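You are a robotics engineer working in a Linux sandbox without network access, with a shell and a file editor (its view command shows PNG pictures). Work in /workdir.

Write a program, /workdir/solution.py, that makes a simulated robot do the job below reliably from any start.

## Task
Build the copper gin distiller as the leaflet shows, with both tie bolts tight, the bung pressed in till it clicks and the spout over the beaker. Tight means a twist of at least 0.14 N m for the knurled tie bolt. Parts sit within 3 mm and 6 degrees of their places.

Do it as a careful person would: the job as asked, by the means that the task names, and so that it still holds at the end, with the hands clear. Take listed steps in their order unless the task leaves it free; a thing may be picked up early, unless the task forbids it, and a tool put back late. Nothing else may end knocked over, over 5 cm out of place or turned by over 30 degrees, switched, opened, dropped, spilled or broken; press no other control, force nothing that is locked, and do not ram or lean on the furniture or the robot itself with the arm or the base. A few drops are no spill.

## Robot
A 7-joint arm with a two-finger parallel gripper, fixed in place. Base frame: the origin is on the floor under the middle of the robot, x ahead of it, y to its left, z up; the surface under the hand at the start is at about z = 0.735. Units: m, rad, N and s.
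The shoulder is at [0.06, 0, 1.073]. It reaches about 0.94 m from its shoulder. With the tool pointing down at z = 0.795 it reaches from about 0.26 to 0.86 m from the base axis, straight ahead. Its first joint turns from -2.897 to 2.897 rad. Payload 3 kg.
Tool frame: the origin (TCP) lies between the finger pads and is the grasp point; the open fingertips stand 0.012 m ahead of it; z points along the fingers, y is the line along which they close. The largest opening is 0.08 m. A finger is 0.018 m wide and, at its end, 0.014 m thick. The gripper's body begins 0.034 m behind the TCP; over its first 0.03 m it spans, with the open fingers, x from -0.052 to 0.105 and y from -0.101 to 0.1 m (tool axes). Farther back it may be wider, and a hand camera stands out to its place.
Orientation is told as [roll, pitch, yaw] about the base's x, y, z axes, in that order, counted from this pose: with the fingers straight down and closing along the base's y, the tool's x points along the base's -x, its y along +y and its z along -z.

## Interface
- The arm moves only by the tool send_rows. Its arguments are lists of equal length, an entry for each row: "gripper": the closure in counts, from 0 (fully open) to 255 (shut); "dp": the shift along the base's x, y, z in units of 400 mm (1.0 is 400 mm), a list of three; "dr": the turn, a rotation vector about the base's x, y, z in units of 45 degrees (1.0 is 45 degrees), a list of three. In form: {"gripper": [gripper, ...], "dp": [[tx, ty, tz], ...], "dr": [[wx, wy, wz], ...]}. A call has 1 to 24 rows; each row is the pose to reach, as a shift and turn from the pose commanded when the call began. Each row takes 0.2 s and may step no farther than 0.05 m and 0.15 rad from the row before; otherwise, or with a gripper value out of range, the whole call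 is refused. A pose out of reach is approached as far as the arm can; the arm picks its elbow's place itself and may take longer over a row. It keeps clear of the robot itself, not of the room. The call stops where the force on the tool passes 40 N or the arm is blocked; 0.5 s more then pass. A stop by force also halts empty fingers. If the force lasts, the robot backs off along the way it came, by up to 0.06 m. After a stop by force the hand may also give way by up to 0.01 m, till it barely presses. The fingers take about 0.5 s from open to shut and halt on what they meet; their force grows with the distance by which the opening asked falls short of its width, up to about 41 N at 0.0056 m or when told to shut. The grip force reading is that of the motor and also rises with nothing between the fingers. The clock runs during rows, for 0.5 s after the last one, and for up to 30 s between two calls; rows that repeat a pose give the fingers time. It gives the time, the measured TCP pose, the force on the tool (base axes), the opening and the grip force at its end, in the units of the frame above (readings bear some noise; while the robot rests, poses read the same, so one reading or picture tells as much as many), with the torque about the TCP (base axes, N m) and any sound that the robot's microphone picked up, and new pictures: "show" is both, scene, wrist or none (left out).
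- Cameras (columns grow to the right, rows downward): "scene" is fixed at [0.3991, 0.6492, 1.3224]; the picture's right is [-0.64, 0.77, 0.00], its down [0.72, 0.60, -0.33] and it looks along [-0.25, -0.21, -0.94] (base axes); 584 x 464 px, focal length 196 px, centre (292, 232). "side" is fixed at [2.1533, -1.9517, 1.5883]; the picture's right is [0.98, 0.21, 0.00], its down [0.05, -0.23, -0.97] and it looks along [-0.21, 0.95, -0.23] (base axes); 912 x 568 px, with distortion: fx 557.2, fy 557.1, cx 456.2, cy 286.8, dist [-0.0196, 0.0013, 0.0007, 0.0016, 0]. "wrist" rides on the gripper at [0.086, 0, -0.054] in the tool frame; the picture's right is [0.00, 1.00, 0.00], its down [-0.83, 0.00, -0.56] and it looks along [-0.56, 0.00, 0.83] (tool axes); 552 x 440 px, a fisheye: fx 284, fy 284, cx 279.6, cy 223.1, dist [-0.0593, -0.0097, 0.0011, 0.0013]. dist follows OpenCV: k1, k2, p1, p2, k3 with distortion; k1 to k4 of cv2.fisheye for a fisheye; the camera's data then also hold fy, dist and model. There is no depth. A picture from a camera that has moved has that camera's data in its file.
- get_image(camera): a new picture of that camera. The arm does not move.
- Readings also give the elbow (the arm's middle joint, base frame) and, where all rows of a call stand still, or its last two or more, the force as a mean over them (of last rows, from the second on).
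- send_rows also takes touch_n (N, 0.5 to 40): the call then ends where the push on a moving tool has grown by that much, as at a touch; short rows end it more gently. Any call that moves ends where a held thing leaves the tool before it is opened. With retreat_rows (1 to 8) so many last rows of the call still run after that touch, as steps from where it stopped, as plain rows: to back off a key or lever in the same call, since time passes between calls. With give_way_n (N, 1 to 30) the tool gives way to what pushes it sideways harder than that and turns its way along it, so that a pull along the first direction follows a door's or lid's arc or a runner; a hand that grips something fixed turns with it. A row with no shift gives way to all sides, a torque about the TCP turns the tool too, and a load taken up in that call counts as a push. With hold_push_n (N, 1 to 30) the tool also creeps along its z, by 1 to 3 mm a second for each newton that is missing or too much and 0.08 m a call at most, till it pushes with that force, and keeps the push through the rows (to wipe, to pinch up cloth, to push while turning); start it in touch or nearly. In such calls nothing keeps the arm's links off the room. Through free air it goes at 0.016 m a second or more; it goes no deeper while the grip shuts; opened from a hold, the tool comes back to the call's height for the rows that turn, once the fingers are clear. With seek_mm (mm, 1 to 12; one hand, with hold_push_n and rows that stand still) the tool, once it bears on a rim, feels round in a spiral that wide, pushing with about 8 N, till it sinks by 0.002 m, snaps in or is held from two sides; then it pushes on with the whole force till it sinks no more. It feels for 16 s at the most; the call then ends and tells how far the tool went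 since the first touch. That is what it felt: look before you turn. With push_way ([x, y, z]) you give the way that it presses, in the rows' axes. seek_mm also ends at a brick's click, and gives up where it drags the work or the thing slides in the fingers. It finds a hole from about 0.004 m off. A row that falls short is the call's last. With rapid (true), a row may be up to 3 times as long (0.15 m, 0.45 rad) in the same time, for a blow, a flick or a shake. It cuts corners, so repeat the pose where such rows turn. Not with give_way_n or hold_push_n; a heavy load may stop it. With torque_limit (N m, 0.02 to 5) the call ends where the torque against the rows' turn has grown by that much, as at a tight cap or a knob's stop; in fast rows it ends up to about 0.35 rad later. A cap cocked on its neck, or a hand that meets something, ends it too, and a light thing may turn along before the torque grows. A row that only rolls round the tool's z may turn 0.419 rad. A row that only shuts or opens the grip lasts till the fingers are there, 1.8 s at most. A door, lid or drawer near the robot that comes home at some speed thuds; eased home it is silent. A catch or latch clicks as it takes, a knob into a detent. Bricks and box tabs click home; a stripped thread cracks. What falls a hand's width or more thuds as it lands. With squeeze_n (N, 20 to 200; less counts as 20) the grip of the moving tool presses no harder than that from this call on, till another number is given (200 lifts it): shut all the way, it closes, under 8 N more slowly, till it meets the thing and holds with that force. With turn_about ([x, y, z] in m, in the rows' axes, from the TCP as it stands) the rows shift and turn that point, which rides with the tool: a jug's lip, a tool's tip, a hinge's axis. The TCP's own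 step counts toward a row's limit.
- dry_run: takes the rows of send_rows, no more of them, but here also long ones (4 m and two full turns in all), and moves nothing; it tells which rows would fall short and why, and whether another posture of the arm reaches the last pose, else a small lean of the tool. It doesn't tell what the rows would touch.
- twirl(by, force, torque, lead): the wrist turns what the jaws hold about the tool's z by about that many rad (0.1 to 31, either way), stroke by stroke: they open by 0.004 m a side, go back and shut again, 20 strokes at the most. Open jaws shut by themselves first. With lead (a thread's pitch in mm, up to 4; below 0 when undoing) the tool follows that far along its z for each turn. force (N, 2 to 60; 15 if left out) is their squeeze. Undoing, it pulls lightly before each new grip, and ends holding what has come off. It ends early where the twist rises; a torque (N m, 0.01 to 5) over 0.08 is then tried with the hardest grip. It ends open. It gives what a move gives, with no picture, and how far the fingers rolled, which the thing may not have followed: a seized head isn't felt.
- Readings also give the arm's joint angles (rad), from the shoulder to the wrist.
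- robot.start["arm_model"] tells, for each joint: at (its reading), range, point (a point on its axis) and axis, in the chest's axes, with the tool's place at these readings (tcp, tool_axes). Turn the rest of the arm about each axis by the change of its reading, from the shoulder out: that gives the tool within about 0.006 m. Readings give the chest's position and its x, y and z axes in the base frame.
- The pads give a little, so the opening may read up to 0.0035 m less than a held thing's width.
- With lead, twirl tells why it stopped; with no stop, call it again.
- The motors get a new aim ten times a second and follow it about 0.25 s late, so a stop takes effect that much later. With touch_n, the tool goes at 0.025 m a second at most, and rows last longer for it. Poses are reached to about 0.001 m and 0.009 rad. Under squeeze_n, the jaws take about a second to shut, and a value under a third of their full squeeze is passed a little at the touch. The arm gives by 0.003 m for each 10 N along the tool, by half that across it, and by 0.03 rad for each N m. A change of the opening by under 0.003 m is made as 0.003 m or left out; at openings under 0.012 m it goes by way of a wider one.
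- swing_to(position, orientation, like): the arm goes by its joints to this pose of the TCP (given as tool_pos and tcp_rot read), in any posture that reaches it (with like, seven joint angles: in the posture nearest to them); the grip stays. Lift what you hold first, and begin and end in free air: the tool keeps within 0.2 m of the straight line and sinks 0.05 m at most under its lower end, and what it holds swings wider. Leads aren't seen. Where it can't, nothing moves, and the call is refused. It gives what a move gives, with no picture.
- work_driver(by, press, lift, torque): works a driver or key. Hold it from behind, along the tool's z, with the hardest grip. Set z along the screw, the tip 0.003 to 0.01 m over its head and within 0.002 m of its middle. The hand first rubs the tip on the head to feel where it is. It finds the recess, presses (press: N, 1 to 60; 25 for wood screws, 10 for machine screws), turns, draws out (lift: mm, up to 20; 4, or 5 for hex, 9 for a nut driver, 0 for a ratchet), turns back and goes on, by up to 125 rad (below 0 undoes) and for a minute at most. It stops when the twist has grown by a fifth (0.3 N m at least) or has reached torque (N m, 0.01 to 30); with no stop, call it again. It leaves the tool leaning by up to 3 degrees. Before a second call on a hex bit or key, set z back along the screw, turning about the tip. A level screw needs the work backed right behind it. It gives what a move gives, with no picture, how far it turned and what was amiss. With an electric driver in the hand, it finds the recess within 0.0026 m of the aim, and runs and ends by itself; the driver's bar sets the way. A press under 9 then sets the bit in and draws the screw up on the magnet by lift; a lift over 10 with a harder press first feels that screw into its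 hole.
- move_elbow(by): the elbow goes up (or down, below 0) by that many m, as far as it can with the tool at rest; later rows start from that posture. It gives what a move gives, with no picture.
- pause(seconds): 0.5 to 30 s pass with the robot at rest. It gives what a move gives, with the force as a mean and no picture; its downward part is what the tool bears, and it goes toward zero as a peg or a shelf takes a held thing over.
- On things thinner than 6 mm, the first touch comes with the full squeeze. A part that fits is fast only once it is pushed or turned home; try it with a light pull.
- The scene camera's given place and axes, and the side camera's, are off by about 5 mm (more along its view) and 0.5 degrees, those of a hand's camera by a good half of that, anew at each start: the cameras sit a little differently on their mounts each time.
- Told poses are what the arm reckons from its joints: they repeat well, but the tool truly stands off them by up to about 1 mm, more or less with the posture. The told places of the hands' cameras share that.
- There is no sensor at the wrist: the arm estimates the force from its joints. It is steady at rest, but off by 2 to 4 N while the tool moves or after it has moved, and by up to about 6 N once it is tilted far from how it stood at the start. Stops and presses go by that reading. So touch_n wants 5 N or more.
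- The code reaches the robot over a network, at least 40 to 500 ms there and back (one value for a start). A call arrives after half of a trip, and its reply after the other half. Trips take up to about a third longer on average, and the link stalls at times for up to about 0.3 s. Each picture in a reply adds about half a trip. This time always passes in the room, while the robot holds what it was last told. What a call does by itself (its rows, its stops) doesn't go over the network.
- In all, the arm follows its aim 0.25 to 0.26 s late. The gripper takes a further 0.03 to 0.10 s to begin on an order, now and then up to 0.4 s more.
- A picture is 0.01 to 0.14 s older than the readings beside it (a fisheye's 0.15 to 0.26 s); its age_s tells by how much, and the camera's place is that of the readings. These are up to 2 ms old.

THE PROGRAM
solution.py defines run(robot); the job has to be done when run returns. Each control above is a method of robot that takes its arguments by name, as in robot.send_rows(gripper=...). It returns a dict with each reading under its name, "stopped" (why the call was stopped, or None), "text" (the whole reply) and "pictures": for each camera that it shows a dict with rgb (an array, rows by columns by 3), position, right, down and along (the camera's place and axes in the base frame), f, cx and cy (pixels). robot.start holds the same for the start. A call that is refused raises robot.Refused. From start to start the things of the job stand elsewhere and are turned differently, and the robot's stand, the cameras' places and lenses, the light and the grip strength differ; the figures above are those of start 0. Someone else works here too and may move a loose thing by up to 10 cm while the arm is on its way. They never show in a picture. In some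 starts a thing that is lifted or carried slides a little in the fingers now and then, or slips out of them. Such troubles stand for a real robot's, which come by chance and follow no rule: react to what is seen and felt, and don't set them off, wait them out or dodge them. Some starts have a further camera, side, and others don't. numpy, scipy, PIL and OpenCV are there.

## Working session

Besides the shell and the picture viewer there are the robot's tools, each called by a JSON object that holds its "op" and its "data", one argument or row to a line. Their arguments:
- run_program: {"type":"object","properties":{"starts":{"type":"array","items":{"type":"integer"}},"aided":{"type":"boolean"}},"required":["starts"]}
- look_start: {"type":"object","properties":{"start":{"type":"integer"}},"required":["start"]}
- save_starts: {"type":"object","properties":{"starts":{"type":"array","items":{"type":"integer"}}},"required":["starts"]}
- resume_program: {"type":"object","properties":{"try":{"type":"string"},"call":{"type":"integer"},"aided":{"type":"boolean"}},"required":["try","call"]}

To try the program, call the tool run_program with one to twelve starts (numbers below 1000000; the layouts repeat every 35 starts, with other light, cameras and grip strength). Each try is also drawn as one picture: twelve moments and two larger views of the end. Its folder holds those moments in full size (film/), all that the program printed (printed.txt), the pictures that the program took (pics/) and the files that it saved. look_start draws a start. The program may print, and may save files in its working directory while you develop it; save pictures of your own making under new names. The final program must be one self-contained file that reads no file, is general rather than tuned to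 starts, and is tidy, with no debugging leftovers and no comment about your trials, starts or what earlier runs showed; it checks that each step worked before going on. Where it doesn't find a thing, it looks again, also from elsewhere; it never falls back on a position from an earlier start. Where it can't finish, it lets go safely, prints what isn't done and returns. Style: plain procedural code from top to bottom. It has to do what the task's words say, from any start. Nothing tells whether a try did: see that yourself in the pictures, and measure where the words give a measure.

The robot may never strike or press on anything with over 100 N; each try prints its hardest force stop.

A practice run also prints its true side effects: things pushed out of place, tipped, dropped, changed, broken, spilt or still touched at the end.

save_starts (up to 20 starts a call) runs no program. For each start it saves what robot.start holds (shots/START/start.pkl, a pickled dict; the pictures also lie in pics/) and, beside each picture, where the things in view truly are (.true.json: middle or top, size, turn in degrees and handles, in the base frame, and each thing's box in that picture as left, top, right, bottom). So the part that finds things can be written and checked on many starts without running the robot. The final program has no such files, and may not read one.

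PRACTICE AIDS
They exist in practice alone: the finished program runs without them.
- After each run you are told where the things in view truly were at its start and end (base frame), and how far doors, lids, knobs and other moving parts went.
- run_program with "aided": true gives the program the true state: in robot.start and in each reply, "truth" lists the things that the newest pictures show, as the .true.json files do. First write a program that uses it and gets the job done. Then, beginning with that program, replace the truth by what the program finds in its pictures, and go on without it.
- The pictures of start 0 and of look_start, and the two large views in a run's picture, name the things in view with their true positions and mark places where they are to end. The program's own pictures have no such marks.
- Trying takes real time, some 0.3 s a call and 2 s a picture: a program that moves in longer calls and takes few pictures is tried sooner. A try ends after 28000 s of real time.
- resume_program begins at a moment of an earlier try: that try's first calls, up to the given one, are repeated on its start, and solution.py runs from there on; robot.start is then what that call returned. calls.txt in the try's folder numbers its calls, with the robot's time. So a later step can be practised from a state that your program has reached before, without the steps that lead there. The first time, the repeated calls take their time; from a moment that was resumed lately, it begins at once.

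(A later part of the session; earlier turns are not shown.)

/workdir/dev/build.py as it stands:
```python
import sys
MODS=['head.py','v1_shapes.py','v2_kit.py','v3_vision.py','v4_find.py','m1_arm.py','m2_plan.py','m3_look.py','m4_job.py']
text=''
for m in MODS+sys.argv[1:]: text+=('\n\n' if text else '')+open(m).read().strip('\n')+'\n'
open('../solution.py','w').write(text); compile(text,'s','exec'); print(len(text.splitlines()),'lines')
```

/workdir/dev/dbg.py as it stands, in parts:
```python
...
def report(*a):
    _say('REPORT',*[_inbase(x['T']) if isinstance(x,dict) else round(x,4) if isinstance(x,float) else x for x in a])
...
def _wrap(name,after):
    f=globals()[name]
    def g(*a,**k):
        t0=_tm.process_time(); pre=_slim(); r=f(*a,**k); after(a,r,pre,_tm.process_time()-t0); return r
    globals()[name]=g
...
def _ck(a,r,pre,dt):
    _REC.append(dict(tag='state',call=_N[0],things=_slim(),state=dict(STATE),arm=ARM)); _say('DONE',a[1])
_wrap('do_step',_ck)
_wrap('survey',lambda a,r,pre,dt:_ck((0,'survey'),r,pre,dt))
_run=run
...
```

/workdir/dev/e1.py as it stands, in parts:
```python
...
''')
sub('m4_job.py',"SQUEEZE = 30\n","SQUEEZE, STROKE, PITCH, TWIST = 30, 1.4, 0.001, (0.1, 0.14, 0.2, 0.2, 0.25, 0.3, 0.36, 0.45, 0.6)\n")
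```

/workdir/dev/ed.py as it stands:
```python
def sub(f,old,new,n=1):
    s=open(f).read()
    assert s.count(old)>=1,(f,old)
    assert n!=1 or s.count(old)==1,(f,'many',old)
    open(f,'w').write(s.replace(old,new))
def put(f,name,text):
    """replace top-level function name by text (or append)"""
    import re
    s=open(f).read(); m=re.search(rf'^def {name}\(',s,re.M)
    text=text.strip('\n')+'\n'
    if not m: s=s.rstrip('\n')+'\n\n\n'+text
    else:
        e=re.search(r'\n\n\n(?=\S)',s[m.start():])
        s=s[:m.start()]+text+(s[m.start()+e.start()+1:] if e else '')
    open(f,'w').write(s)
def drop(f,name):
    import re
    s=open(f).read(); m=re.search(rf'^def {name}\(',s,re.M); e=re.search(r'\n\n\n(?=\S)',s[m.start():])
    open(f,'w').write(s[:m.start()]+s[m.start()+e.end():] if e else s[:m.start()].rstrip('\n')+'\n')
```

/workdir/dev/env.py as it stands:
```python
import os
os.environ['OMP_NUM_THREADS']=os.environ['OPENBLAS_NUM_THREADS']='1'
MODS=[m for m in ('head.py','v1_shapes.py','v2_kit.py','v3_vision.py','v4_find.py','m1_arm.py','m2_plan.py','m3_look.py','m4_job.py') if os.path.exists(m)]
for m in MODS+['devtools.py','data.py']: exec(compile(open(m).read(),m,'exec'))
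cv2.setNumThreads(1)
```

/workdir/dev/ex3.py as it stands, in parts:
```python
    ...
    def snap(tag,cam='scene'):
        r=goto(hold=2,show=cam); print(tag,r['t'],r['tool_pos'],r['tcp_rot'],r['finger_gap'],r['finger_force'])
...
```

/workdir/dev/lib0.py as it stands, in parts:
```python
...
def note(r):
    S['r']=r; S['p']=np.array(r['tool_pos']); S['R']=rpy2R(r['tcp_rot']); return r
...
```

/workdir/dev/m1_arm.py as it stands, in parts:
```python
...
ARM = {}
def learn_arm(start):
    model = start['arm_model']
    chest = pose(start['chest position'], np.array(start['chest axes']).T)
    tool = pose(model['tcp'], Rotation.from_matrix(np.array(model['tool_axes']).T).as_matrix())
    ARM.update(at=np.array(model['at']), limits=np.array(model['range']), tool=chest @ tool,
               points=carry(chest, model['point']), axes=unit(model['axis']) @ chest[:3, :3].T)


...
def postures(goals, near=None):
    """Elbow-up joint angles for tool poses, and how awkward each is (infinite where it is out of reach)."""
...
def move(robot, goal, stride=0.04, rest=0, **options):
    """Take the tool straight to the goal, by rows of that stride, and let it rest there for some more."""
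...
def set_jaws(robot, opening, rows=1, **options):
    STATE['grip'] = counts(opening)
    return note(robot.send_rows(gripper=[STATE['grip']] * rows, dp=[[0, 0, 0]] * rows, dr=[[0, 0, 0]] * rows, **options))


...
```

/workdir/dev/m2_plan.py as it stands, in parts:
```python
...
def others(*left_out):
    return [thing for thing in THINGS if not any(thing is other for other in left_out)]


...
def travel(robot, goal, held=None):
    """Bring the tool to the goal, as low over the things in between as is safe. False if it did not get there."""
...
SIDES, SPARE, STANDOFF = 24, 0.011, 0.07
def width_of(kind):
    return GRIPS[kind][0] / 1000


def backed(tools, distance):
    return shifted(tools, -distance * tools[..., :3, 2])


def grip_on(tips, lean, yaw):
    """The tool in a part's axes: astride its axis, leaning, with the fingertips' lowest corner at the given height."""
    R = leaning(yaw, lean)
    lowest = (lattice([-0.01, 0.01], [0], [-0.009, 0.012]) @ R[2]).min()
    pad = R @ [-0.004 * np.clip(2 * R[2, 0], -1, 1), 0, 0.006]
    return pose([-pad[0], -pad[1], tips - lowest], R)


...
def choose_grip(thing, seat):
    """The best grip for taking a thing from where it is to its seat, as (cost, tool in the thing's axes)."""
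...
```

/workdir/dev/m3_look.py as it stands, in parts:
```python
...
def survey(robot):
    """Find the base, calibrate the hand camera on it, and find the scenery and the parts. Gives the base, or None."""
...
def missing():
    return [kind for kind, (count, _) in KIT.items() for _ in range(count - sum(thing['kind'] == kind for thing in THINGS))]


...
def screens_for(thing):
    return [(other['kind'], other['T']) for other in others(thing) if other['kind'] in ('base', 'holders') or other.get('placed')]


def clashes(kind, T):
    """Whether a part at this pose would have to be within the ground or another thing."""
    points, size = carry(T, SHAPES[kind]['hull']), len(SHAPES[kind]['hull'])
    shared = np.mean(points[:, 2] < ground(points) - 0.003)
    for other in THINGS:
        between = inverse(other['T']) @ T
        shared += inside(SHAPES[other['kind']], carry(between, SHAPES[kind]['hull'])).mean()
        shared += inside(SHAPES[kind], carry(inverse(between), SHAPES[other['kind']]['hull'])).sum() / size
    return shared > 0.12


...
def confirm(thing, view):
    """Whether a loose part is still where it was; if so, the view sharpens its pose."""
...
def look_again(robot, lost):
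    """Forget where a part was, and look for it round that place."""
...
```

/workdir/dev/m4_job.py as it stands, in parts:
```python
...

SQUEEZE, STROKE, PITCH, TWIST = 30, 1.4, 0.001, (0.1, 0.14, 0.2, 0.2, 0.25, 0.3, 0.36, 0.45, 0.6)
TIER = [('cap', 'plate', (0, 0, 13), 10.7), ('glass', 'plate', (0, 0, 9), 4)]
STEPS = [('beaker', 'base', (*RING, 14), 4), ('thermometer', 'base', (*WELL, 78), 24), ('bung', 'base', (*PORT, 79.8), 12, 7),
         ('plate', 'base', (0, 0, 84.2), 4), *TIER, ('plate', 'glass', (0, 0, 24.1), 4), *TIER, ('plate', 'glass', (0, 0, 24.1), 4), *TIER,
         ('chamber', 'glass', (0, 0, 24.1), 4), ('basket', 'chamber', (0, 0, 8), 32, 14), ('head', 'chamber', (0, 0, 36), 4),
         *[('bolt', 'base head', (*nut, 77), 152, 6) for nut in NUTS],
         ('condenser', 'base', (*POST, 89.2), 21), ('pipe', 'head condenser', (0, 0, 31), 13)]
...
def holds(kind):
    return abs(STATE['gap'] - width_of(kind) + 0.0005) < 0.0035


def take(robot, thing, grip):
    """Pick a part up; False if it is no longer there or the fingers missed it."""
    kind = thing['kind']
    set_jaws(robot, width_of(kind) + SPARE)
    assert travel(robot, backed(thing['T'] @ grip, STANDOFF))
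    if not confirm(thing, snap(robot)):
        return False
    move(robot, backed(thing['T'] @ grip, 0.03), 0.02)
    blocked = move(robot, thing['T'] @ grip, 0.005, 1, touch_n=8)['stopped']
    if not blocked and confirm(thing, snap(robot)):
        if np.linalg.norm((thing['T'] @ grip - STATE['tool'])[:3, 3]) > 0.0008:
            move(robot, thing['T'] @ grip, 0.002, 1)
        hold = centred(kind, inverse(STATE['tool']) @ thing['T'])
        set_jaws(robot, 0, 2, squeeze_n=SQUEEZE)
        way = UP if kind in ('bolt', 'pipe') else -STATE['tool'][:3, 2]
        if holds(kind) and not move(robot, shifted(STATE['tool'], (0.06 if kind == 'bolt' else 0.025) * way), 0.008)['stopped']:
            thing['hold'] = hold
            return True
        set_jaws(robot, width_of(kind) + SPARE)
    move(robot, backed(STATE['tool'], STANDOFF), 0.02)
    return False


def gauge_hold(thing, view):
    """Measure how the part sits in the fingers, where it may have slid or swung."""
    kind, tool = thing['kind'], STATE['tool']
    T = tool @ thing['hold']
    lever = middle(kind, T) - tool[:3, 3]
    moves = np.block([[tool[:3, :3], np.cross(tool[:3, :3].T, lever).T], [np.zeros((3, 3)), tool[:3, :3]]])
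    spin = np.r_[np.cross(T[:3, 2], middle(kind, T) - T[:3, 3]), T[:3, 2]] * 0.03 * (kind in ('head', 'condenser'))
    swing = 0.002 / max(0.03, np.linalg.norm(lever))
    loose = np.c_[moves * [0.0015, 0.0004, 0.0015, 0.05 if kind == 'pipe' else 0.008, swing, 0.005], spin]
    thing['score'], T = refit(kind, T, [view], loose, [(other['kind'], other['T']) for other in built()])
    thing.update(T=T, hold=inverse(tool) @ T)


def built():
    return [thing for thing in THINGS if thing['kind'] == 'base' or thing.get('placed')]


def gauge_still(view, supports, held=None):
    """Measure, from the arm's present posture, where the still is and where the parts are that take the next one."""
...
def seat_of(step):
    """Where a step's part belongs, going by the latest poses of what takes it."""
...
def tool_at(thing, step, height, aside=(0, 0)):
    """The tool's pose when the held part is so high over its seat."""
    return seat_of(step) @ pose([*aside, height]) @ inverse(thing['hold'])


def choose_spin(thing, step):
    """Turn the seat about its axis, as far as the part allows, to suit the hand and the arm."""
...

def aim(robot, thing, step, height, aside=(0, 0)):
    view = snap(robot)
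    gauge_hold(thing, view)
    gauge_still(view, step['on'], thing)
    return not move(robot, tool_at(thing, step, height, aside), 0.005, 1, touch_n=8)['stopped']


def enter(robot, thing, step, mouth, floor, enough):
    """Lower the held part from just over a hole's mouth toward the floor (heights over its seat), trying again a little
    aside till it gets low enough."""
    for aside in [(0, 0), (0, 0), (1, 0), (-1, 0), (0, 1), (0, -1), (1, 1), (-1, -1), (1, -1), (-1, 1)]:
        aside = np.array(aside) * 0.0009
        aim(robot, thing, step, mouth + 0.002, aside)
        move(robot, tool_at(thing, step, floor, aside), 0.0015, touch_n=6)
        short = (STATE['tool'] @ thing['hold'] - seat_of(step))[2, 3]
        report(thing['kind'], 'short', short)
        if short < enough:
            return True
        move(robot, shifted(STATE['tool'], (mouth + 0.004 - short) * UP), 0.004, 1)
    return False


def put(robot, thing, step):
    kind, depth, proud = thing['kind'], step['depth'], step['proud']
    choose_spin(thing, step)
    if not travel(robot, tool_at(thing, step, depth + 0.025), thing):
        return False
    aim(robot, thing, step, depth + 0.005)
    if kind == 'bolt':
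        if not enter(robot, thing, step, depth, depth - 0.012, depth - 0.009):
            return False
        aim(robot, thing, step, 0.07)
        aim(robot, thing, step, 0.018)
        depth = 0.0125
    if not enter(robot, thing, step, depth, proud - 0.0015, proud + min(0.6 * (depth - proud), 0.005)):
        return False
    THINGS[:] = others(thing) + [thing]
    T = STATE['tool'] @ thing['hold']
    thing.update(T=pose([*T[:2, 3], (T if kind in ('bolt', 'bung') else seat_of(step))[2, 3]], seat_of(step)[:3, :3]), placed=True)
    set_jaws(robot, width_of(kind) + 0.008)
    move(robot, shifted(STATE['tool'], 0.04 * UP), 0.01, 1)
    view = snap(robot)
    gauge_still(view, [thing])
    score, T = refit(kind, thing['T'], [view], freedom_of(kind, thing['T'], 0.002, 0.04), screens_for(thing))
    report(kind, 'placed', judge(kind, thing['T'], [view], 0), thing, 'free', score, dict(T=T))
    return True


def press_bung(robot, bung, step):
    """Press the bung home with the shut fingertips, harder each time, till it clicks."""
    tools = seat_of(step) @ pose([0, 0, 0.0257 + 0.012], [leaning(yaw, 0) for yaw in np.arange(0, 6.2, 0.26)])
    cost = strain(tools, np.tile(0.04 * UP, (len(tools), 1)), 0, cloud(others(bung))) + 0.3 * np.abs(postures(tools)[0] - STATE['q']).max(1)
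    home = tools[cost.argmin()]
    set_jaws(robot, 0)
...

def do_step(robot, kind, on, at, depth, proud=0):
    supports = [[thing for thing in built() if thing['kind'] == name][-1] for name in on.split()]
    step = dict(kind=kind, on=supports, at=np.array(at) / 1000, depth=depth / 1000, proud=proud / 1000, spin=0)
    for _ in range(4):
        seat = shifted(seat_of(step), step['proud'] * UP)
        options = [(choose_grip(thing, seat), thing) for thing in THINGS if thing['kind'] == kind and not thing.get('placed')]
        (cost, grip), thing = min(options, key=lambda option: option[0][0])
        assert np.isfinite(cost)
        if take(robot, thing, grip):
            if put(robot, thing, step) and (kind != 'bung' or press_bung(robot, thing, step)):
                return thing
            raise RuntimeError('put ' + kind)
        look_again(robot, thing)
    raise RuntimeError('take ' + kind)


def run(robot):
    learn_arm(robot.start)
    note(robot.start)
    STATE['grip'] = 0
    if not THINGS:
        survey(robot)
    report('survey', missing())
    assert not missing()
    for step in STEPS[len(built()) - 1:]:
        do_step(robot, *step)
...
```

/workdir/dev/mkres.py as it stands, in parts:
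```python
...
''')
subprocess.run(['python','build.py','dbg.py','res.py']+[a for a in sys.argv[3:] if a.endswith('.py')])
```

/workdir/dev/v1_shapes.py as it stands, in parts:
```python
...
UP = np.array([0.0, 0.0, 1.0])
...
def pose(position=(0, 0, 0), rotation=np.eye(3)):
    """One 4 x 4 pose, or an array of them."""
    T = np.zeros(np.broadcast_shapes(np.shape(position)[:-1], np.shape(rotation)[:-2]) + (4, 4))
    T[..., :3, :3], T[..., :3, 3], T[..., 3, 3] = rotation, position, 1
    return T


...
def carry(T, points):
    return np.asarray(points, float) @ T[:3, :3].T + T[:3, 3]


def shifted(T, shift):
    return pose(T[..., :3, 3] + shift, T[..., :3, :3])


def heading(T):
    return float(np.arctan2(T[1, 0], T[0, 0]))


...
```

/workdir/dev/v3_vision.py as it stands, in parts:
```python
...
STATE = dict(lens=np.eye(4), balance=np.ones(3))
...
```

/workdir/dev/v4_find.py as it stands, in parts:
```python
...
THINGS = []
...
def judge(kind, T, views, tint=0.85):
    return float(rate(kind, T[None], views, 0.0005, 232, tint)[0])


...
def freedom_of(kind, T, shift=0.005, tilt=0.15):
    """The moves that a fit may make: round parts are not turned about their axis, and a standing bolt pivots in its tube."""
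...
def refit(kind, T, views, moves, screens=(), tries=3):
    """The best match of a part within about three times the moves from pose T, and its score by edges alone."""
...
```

```bash
cd /workdir/dev; cp m4_job.py old/m4_job_ctx4.py; cat > tmp.py <<'E'
from ed import *
sub('m3_look.py','return shared > 0.12','return shared > 0.33')
f='m4_job.py'
sub(f,"SQUEEZE, STROKE, PITCH, TWIST = 30, 1.4, 0.001, (0.1, 0.14, 0.2, 0.2, 0.25, 0.3, 0.36, 0.45, 0.6)","SQUEEZE = 30")
sub(f,"""    assert travel(robot, backed(thing['T'] @ grip, STANDOFF))
    if not confirm(thing, snap(robot)):""","""    if not travel(robot, backed(thing['T'] @ grip, STANDOFF)) or not confirm(thing, snap(robot)):""")
sub(f,"""    swing = 0.002 / max(0.03, np.linalg.norm(lever))
    loose = np.c_[moves * [0.0015, 0.0004, 0.0015, 0.05 if kind == 'pipe' else 0.008, swing, 0.005], spin]
    thing['score'], T = refit(kind, T, [view], loose, [(other['kind'], other['T']) for other in built()])
""","""    swing = 0.002 / max(0.03, np.linalg.norm(lever))
    loose = np.c_[moves * [0.0015, 0.0004, 0.0015, 0.05 if kind == 'pipe' else 0.008, swing, 0.005], spin]
    if kind == 'bolt':
        kind, loose = 'knob', np.r_[tool[:3, :3] * [0.0007, 0.0002, 0.0007], np.zeros((3, 3))]
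    thing['score'], T = refit(kind, T, [view], loose, [(other['kind'], other['T']) for other in built()])
""")
put(f,'aim','''
def aim(robot, thing, step, height, aside=(0, 0)):
    """Measure the held part and its seat anew, and bring it so high over the seat. False if it is gone from the fingers."""
    if holds(thing['kind']):
        view = snap(robot)
        gauge_hold(thing, view)
        gauge_still(view, step['on'], thing)
        move(robot, tool_at(thing, step, height, aside), 0.005, 1, touch_n=8)
    return holds(thing['kind'])
''')
put(f,'enter','''
def enter(robot, thing, step, mouth, floor, enough):
    """Lower the held part from just over a hole's mouth toward the floor (heights over its seat), trying again a little
    aside till it gets low enough."""
    for aside in [(0, 0), (0, 0), (1, 0), (-1, 0), (0, 1), (0, -1), (1, 1), (-1, -1), (1, -1), (-1, 1)]:
        aside = np.array(aside) * 0.0009
        if not aim(robot, thing, step, mouth + 0.002, aside):
            return False
        move(robot, tool_at(thing, step, floor, aside), 0.0015, touch_n=6)
        short = (STATE['tool'] @ thing['hold'] - seat_of(step))[2, 3]
        report(thing['kind'], 'short', short)
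        if short < enough or not holds(thing['kind']):
            return holds(thing['kind'])
        move(robot, shifted(STATE['tool'], (mouth + 0.004 - short) * UP), 0.004, 1)
    return False
''')
put(f,'put','''
def put(robot, thing, step):
    """Carry the held part to its seat and lower it in. False if it would not go in, or if it slipped out on the way."""
    kind, depth, proud = thing['kind'], step['depth'], step['proud']
    choose_spin(thing, step)
    if not travel(robot, tool_at(thing, step, depth + 0.025), thing) or not aim(robot, thing, step, depth + 0.005):
        return False
    if kind == 'bolt':
        if not (enter(robot, thing, step, depth, depth - 0.012, depth - 0.009) and aim(robot, thing, step, 0.07)
                and aim(robot, thing, step, 0.018)):
            return False
        depth = 0.0125
    return enter(robot, thing, step, depth, proud - 0.0015, proud + min(0.6 * (depth - proud), 0.005))


def let_go(robot, kind):
    set_jaws(robot, width_of(kind) + 0.008)
    move(robot, shifted(STATE['tool'], 0.04 * UP), 0.01, 1)


def seated(robot, thing, step):
    """Look whether a part that has left the fingers sits in its seat, and if so count it to the still."""
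    kind, seat, view = thing['kind'], seat_of(step), snap(robot)
    T = pose([*thing['T'][:2, 3], (thing['T'] if kind in ('bolt', 'bung') else seat)[2, 3]], seat[:3, :3])
    THINGS[:] = others(thing) + [thing]
    thing.update(T=T, placed=True)
    gauge_still(view, [thing])
    score, T = refit(kind, thing['T'], [view], freedom_of(kind, thing['T'], 0.002, 0.04), screens_for(thing))
    report(kind, 'placed', judge(kind, thing['T'], [view], 0), thing, 'free', score, dict(T=T))
    return True
''')
put(f,'do_step','''
def do_step(robot, kind, on, at, depth, proud=0):
    supports = [[thing for thing in built() if thing['kind'] == name][-1] for name in on.split()]
    step = dict(kind=kind, on=supports, at=np.array(at) / 1000, depth=depth / 1000, proud=proud / 1000, spin=0)
    for _ in range(5):
        seat = shifted(seat_of(step), step['proud'] * UP)
        options = [(choose_grip(thing, seat), thing) for thing in THINGS if thing['kind'] == kind and not thing.get('placed')]
        (cost, grip), thing = min(options, key=lambda option: option[0][0])
        assert np.isfinite(cost)
        if take(robot, thing, grip):
            entered = put(robot, thing, step)
            thing['T'] = STATE['tool'] @ thing['hold']
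            if entered:
                let_go(robot, kind)
                if seated(robot, thing, step) and (kind != 'bung' or press_bung(robot, thing, step)):
                    return thing
                raise RuntimeError('put ' + kind)
            if holds(kind):
                raise RuntimeError('held ' + kind)
            report('LOST', kind, thing)
            set_jaws(robot, 0.06)
            robot.get_image(camera='scene')
        look_again(robot, thing)
    raise RuntimeError('take ' + kind)
''')
drop(f,'tighten'); drop(f,'run')
open('m5_bolts.py','w').write('''
# ---------------------------------------------------------------- the tie bolts

STROKE, PITCH, TIGHT = 1.4, 0.001, 0.22


def astride(bolt, roll, rise=0.0):
    """The tool with its fingers round a bolt's knob, rolled from where both are equally far from the dome."""
    return shifted(grip_on(0.159, 0, bolt['yaw'] - roll), carry(bolt['T'], [0, 0, 0.16]) + (rise - 0.16) * UP)


def find_knob(robot, bolt, rise):
    """Measure a knob from both ends of a stroke. Gives how high it stands over the head's ear, or None."""
    head, views = [thing for thing in built() if thing['kind'] == 'head'][0], []
    for roll in (STROKE / 2, -STROKE / 2):
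        move(robot, astride(bolt, roll, rise), 0.01, 2)
        views.append(snap(robot))
    score, bolt['T'] = refit('knob', bolt['T'], views, np.diag([0.001, 0.001, 0.0015, 0, 0, 0]))
    s2, T2 = refit('head', head['T'], views, freedom_of('head', head['T'], 0.0007, 0.02), screens_for(head))
    report('knob', score, bolt, 'head', s2, dict(T=T2), head)
    return (bolt['T'] - head['T'])[2, 3] + 0.142 if score > 0.3 else None


def turn_down(robot, bolt, gap, torque):
    """Turn a bolt till its knob is within the gap over the ear or the twist has reached the torque, in short strokes
    that keep the fingers off the dome. Gives how far it turned and whether the twist ended it."""
    options = []
    for bolt['yaw'] in heading(built()[0]['T']) + np.array([0.5, -0.5]) * np.pi:
        q, awkward = postures([astride(bolt, 0)])
        options.append((awkward[0] + abs(q[0, 6] - ARM['limits'][6].mean()), bolt['yaw']))
    bolt['yaw'], turned_by, stopped = min(options)[1], 0, False
    set_jaws(robot, 0.035)
    if travel(robot, astride(bolt, 0, 0.04)) and find_knob(robot, bolt, 0.025) is not None:
        while not stopped and turned_by < 90:
            strokes = int(((find_knob(robot, bolt, 0) or gap) - gap) / PITCH * 2 * np.pi / STROKE)
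            for _ in range(min(strokes, 10)):
                move(robot, astride(bolt, -STROKE / 2), 0.01, 2)
                reply = note(robot.twirl(by=STROKE, force=15, torque=torque, lead=PITCH * 1000))
                turned_by += reply['fingers rolled']
                bolt['T'] = shifted(bolt['T'], -PITCH * reply['fingers rolled'] / (2 * np.pi) * UP)
                stopped = 'torque asked' in (reply['stopped'] or '')
                if stopped:
                    break
            if strokes <= 10:
                break
    move(robot, shifted(STATE['tool'], 0.04 * UP), 0.01)
    report('turned', turned_by, stopped, bolt)
    return turned_by, stopped


def fasten(robot):
    """Run both bolts down before either bears on the head, which it would tip; then tighten them by turns."""
    bolts = [thing for thing in built() if thing['kind'] == 'bolt']
    for bolt in bolts[::-1]:
        turn_down(robot, bolt, 0.0006, 0.1)
    done = 0
    for bolt, torque in zip(bolts * 4, [0.1] + [TIGHT] * 7):
        turned_by, stopped = turn_down(robot, bolt, -0.003, torque)
        done = (done + 1 if turned_by < 0.3 else 1) if stopped and torque == TIGHT else 0
        if done == 2:
            return True
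    return False


def run(robot):
    learn_arm(robot.start)
    note(robot.start)
    STATE['grip'] = 0
    if not THINGS:
        survey(robot)
    report('survey', missing())
    assert not missing()
    for step in STEPS[len(built()) - 1:]:
        if step[0] == 'condenser':
            report('FASTEN', fasten(robot))
        do_step(robot, *step)
''')
sub('build.py',"'m4_job.py']","'m4_job.py','m5_bolts.py']")
sub('env.py',"'m4_job.py')","'m4_job.py','m5_bolts.py')")
sub('dbg.py',"_wrap('do_step',_ck)","_wrap('do_step',_ck)\n_wrap('fasten',lambda a,r,pre,dt:_ck((0,'fasten'),r,pre,dt))")
E
python tmp.py; python build.py dbg.py
```

```text
1353 lines
```

{"op": "run_program", "data": {
  "starts": [0,1,2,5,6,7],
  "aided": true
}}

```text
start 0: the program ran to its end; ended at 516 s after 291 calls; force stops 1, the hardest at 40 N; side effects: none; picture: runs/018_start0/film.png
truly, at the start (base frame, m): bubble plate middle [0.243, 0.597, 0.762], turned -120.0 degrees; bubble cap middle [0.036, 0.699, 0.752], turned 97.0 degrees; sight glass middle [0.017, 0.484, 0.758], turned 54.0 degrees; bubble plate middle [-0.064, 0.542, 0.756], turned 139.0 degrees; bubble cap middle [0.073, 0.767, 0.747], turned 97.0 degrees; sight glass middle [0.171, 0.704, 0.758], turned -53.0 degrees; bubble plate middle [0.071, 0.381, 0.753], turned -17.0 degrees; bubble cap middle [0.08, 0.525, 0.752], turned -45.0 degrees; sight glass middle [0.023, 0.582, 0.758], turned -45.0 degrees; botanical chamber middle [0.521, 0.307, 0.764], turned 53.0 degrees; botanical basket middle [0.25, 0.255, 0.757], turned -133.0 degrees; distiller head middle [0.575, 0.242, 0.766], turned -45.0 degrees; condenser middle [0.716, 0.073, 0.822], turned -38.0 degrees; swan neck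 pipe middle [0.469, 0.165, 0.773], turned -45.0 degrees; dial thermometer middle [0.508, 0.052, 0.762], turned 135.0 degrees; receiving beaker middle [0.314, 0.293, 0.771], turned -44.0 degrees
truly, at the end (base frame, m): bubble plate middle [0.342, 0.47, 0.873], turned -80.0 degrees; sight glass middle [0.017, 0.484, 0.758], turned 54.0 degrees; bubble plate middle [0.341, 0.469, 0.84], turned 69.0 degrees; bubble cap middle [0.33, 0.592, 0.752], turned 87.0 degrees; sight glass middle [0.342, 0.47, 0.851], turned -3.0 degrees; bubble plate middle [0.342, 0.469, 0.906], turned -7.0 degrees; sight glass middle [0.342, 0.469, 0.884], turned -115.0 degrees; botanical chamber middle [0.521, 0.308, 0.764], turned 53.0 degrees; botanical basket middle [0.25, 0.255, 0.757], turned -133.0 degrees; distiller head middle [0.575, 0.242, 0.766], turned -45.0 degrees; condenser middle [0.716, 0.073, 0.822], turned -38.0 degrees; swan neck pipe middle [0.469, 0.165, 0.773], turned -45.0 degrees; dial thermometer middle [0.294, 0.478, 0.84], turned -122.0 degrees; receiving beaker middle [0.393, 0.343, 0.785], turned 66.0 degrees; knurled tie bolt middle [0.66, 0.223, 0.827], turned -45.0 degrees; knurled tie bolt middle [0.702, 0.18, 0.827], turned -45.0 degrees
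.isfinite(cost)
           ~~~~~~~~~~~^^^^^^
AssertionError

start 1: the program ran to its end; ended at 144 s after 76 calls; force stops 0; side effects: none; picture: runs/018_start1/film.png
truly, at the start (base frame, m): bubble plate middle [0.551, 0.532, 0.747], turned -125.0 degrees; bubble cap middle [0.161, 0.636, 0.752], turned -15.0 degrees; sight glass middle [0.151, 0.79, 0.758], turned 115.0 degrees; bubble plate middle [0.236, 0.568, 0.763], turned -45.0 degrees; bubble cap middle [0.159, 0.531, 0.752], turned 93.0 degrees; sight glass middle [0.122, 0.681, 0.758], turned -45.0 degrees; bubble plate middle [0.369, 0.293, 0.756], turned 64.0 degrees; bubble cap middle [0.115, 0.561, 0.752], turned -45.0 degrees; sight glass middle [0.059, 0.617, 0.758], turned -45.0 degrees; botanical chamber middle [0.568, 0.363, 0.764], turned -45.0 degrees; botanical basket middle [0.292, 0.405, 0.757], turned -133.0 degrees; distiller head middle [0.59, 0.23, 0.766], turned -145.0 degrees; condenser middle [0.669, 0.124, 0.831], turned -85.0 degrees; swan neck pipe middle [0.504, 0.2, 0.773], turned -45.0 degrees; dial thermometer middle [0.784, 0.148, 0.753], turned 105.0 degrees; receiving beaker middle [0.325, 0.232, 0.771], turned 43.0 degrees
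truly, at the end (base frame, m): bubble plate middle [0.551, 0.532, 0.747], turned -125.0 degrees; bubble cap middle [0.161, 0.636, 0.752], turned -15.0 degrees; sight glass middle [0.151, 0.79, 0.758], turned 115.0 degrees; bubble plate middle [0.236, 0.568, 0.763], turned -45.0 degrees; bubble cap middle [0.159, 0.531, 0.752], turned 93.0 degrees; sight glass middle [0.122, 0.681, 0.758], turned -45.0 degrees; bubble plate middle [0.369, 0.293, 0.756], turned 64.0 degrees; bubble cap middle [0.115, 0.561, 0.752], turned -45.0 degrees; sight glass middle [0.059, 0.617, 0.758], turned -45.0 degrees; botanical chamber middle [0.568, 0.363, 0.764], turned -45.0 degrees; botanical basket middle [0.292, 0.405, 0.757], turned -133.0 degrees; distiller head middle [0.59, 0.23, 0.766], turned -145.0 degrees; condenser middle [0.669, 0.124, 0.831], turned -85.0 degrees; swan neck pipe middle [0.504, 0.2, 0.773], turned -45.0 degrees; dial thermometer middle [0.784, 0.148, 0.753], turned 105.0 degrees; receiving beaker middle [0.429, 0.379, 0.785], turned -137.0 degrees
.isfinite(cost)
           ~~~~~~~~~~~^^^^^^
AssertionError

start 2: the program ran to its end; ended at 182 s after 109 calls; force stops 0; side effects: gin receiver is still touched; picture: runs/018_start2/film.png
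truly, at the start (base frame, m): bubble plate middle [0.232, 0.564, 0.757], turned -54.0 degrees; bubble cap middle [0.115, 0.571, 0.752], turned 14.0 degrees; sight glass middle [0.034, 0.731, 0.755], turned 117.0 degrees; bubble plate middle [-0.024, 0.475, 0.753], turned -75.0 degrees; bubble cap middle [0.141, 0.617, 0.752], turned 47.0 degrees; sight glass middle [0.113, 0.679, 0.758], turned 10.0 degrees; bubble plate middle [0.155, 0.444, 0.76], turned -45.0 degrees; bubble cap middle [0.08, 0.525, 0.752], turned -45.0 degrees; sight glass middle [0.023, 0.582, 0.758], turned -45.0 degrees; botanical chamber middle [0.499, 0.28, 0.764], turned 68.0 degrees; botanical basket middle [0.281, 0.267, 0.757], turned -90.0 degrees; distiller head middle [0.575, 0.243, 0.766], turned -45.0 degrees; condenser middle [0.576, 0.054, 0.831], turned 148.0 degrees; swan neck pipe middle [0.469, 0.165, 0.773], turned -45.0 degrees; dial thermometer middle [0.387, 0.101, 0.762], turned -36.0 degrees; receiving beaker middle [0.3, 0.17, 0.771], turned 168.0 degrees
truly, at the end (base frame, m): bubble plate middle [0.232, 0.564, 0.757], turned -54.0 degrees; bubble cap middle [0.115, 0.571, 0.752], turned 14.0 degrees; sight glass middle [0.034, 0.731, 0.755], turned 117.0 degrees; bubble plate middle [-0.024, 0.475, 0.753], turned -75.0 degrees; bubble cap middle [0.141, 0.617, 0.752], turned 47.0 degrees; sight glass middle [0.113, 0.679, 0.758], turned 10.0 degrees; bubble plate middle [0.155, 0.444, 0.76], turned -45.0 degrees; bubble cap middle [0.08, 0.525, 0.752], turned -45.0 degrees; sight glass middle [0.023, 0.582, 0.758], turned -45.0 degrees; botanical chamber middle [0.499, 0.28, 0.764], turned 68.0 degrees; botanical basket middle [0.281, 0.267, 0.757], turned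 -90.0 degrees; distiller head middle [0.575, 0.243, 0.766], turned -45.0 degrees; condenser middle [0.576, 0.054, 0.831], turned 148.0 degrees; swan neck pipe middle [0.469, 0.165, 0.773], turned -45.0 degrees; dial thermometer middle [0.387, 0.101, 0.762], turned -36.0 degrees; receiving beaker middle [0.386, 0.333, 0.834], turned 20.0 degrees
aise RuntimeError('held ' + kind)
RuntimeError: held beaker

start 5: the program ran to its end; ended at 1784 s after 723 calls; force stops 0; side effects: none; picture: runs/018_start5/film.png
truly, at the start (base frame, m): bubble plate middle [0.414, 0.675, 0.752], turned -146.0 degrees; bubble cap middle [0.207, 0.789, 0.752], turned 112.0 degrees; sight glass middle [0.125, 0.742, 0.757], turned -174.0 degrees; bubble plate middle [0.107, 0.481, 0.752], turned 12.0 degrees; bubble cap middle [0.225, 0.735, 0.752], turned 36.0 degrees; sight glass middle [0.193, 0.681, 0.758], turned -45.0 degrees; bubble plate middle [0.389, 0.337, 0.756], turned 148.0 degrees; bubble cap middle [0.186, 0.561, 0.752], turned -45.0 degrees; sight glass middle [0.13, 0.617, 0.758], turned -45.0 degrees; botanical chamber middle [0.639, 0.363, 0.764], turned -45.0 degrees; botanical basket middle [0.485, 0.226, 0.757], turned 50.0 degrees; distiller head middle [0.843, 0.151, 0.757], turned -50.0 degrees; condenser middle [0.584, 0.073, 0.831], turned 93.0 degrees; swan neck pipe middle [0.575, 0.2, 0.773], turned -45.0 degrees; dial thermometer middle [0.686, 0.17, 0.762], turned 6.0 degrees; receiving beaker middle [0.4, 0.182, 0.767], turned -93.0 degrees
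truly, at the end (base frame, m): bubble plate middle [0.446, 0.504, 0.906], turned -157.0 degrees; sight glass middle [0.446, 0.504, 0.917], turned 113.0 degrees; bubble plate middle [0.446, 0.503, 0.873], turned 22.0 degrees; sight glass middle [0.447, 0.504, 0.851], turned -95.0 degrees; bubble plate middle [0.447, 0.504, 0.84], turned 127.0 degrees; sight glass middle [0.446, 0.504, 0.884], turned -106.0 degrees; botanical chamber middle [0.446, 0.504, 0.947], turned -46.0 degrees; botanical basket middle [0.445, 0.504, 0.947], turned 30.0 degrees; distiller head middle [0.447, 0.505, 0.985], turned -45.0 degrees; condenser middle [0.528, 0.407, 0.92], turned -42.0 degrees; swan neck pipe middle [0.491, 0.46, 1.022], turned -45.0 degrees; dial thermometer middle [0.4, 0.514, 0.84], turned 35.0 degrees; receiving beaker middle [0.498, 0.379, 0.785], turned 95.0 degrees; knurled tie bolt middle [0.48, 0.537, 0.907], turned -155.0 degrees; knurled tie bolt middle [0.415, 0.472, 0.907], turned 118.0 degrees; filler bung middle [0.438, 0.551, 0.836], turned 151.0 degrees

start 6: the program ran to its end; ended at 444 s after 242 calls; force stops 1, the hardest at 40 N; side effects: gin bell1 is still touched; gin plate2 is still touched; picture: runs/018_start6/film.png
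truly, at the start (base frame, m): bubble plate middle [0.654, 0.352, 0.756], turned -10.0 degrees; bubble cap middle [0.512, 0.371, 0.752], turned -128.0 degrees; sight glass middle [0.569, 0.575, 0.758], turned 59.0 degrees; bubble plate middle [0.385, 0.138, 0.756], turned 33.0 degrees; bubble cap middle [0.499, 0.433, 0.752], turned -68.0 degrees; sight glass middle [0.518, 0.495, 0.758], turned -90.0 degrees; bubble plate middle [0.343, 0.442, 0.756], turned 164.0 degrees; bubble cap middle [0.428, 0.415, 0.752], turned -90.0 degrees; sight glass middle [0.428, 0.495, 0.758], turned -90.0 degrees; botanical chamber middle [0.608, -0.045, 0.764], turned -90.0 degrees; botanical basket middle [0.518, -0.04, 0.757], turned -90.0 degrees; distiller head middle [0.557, -0.189, 0.766], turned 13.0 degrees; condenser middle [0.448, -0.286, 0.831], turned -67.0 degrees; swan neck pipe middle [0.448, -0.115, 0.773], turned -90.0 degrees; dial thermometer middle [0.361, -0.217, 0.762], turned 106.0 degrees; receiving beaker middle [0.409, 0.285, 0.771], turned 77.0 degrees
truly, at the end (base frame, m): bubble plate middle [0.654, 0.352, 0.756], turned -9.0 degrees; bubble cap middle [0.512, 0.371, 0.752], turned -128.0 degrees; sight glass middle [0.569, 0.575, 0.758], turned 59.0 degrees; bubble plate middle [0.385, 0.138, 0.756], turned 33.0 degrees; bubble cap middle [0.574, 0.191, 0.849], turned -96.0 degrees; sight glass middle [0.518, 0.495, 0.758], turned -90.0 degrees; bubble plate middle [0.574, 0.191, 0.84], turned 83.0 degrees; bubble cap middle [0.428, 0.415, 0.752], turned -90.0 degrees; sight glass middle [0.428, 0.495, 0.758], turned -90.0 degrees; botanical chamber middle [0.608, -0.045, 0.764], turned -90.0 degrees; botanical basket middle [0.518, -0.04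, 0.757], turned -90.0 degrees; distiller head middle [0.557, -0.189, 0.766], turned 13.0 degrees; condenser middle [0.448, -0.285, 0.831], turned -67.0 degrees; swan neck pipe middle [0.448, -0.115, 0.773], turned -90.0 degrees; dial thermometer middle [0.547, 0.229, 0.84], turned 167.0 degrees; receiving beaker middle [0.521, 0.065, 0.785], turned -137.0 degrees
  raise RuntimeError('held ' + kind)
RuntimeError: held cap

start 7: the program ran to its end; ended at 1781 s after 752 calls; force stops 0; side effects: gin swan is still touched; picture: runs/018_start7/film.png
truly, at the start (base frame, m): bubble plate middle [0.727, -0.178, 0.76], turned -132.0 degrees; bubble cap middle [0.789, 0.066, 0.752], turned -105.0 degrees; sight glass middle [0.851, 0.033, 0.758], turned 139.0 degrees; bubble plate middle [0.375, -0.11, 0.756], turned 22.0 degrees; bubble cap middle [0.612, -0.028, 0.752], turned -43.0 degrees; sight glass middle [0.554, 0.054, 0.758], turned 121.0 degrees; bubble plate middle [0.61, 0.125, 0.756], turned -103.0 degrees; bubble cap middle [0.631, 0.026, 0.752], turned -135.0 degrees; sight glass middle [0.688, 0.083, 0.758], turned -135.0 degrees; botanical chamber middle [0.432, -0.438, 0.764], turned 137.0 degrees; botanical basket middle [0.373, -0.359, 0.757], turned -135.0 degrees; distiller head middle [0.39, -0.517, 0.766], turned 53.0 degrees; condenser middle [0.136, -0.366, 0.831], turned 115.0 degrees; swan neck pipe middle [0.271, -0.363, 0.773], turned -135.0 degrees; dial thermometer middle [0.179, -0.569, 0.753], turned 171.0 degrees; receiving beaker middle [0.392, -0.213, 0.771], turned 133.0 degrees
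truly, at the end (base frame, m): bubble plate middle [0.573, -0.237, 0.906], turned -117.0 degrees; sight glass middle [0.574, -0.235, 0.851], turned 100.0 degrees; bubble plate middle [0.574, -0.236, 0.873], turned 9.0 degrees; sight glass middle [0.573, -0.237, 0.917], turned 69.0 degrees; bubble plate middle [0.574, -0.235, 0.84], turned -151.0 degrees; sight glass middle [0.573, -0.236, 0.884], turned -147.0 degrees; botanical chamber middle [0.572, -0.237, 0.948], turned 173.0 degrees; botanical basket middle [0.572, -0.237, 0.947], turned -82.0 degrees; distiller head middle [0.568, -0.233, 0.992], turned -139.0 degrees; condenser middle [0.475, -0.314, 0.92], turned -135.0 degrees; swan neck pipe middle [0.53, -0.279, 1.046], turned -136.0 degrees; dial thermometer middle [0.583, -0.188, 0.84], turned -103.0 degrees; receiving beaker middle [0.448, -0.285, 0.785], turned -50.0 degrees; knurled tie bolt middle [0.61, -0.282, 0.928], turned -42.0 degrees; knurled tie bolt middle [0.541, -0.202, 0.905], turned -172.0 degrees; filler bung middle [0.62, -0.226, 0.836], turned 21.0 degrees
 raise RuntimeError('held ' + kind)
RuntimeError: held pipe
```

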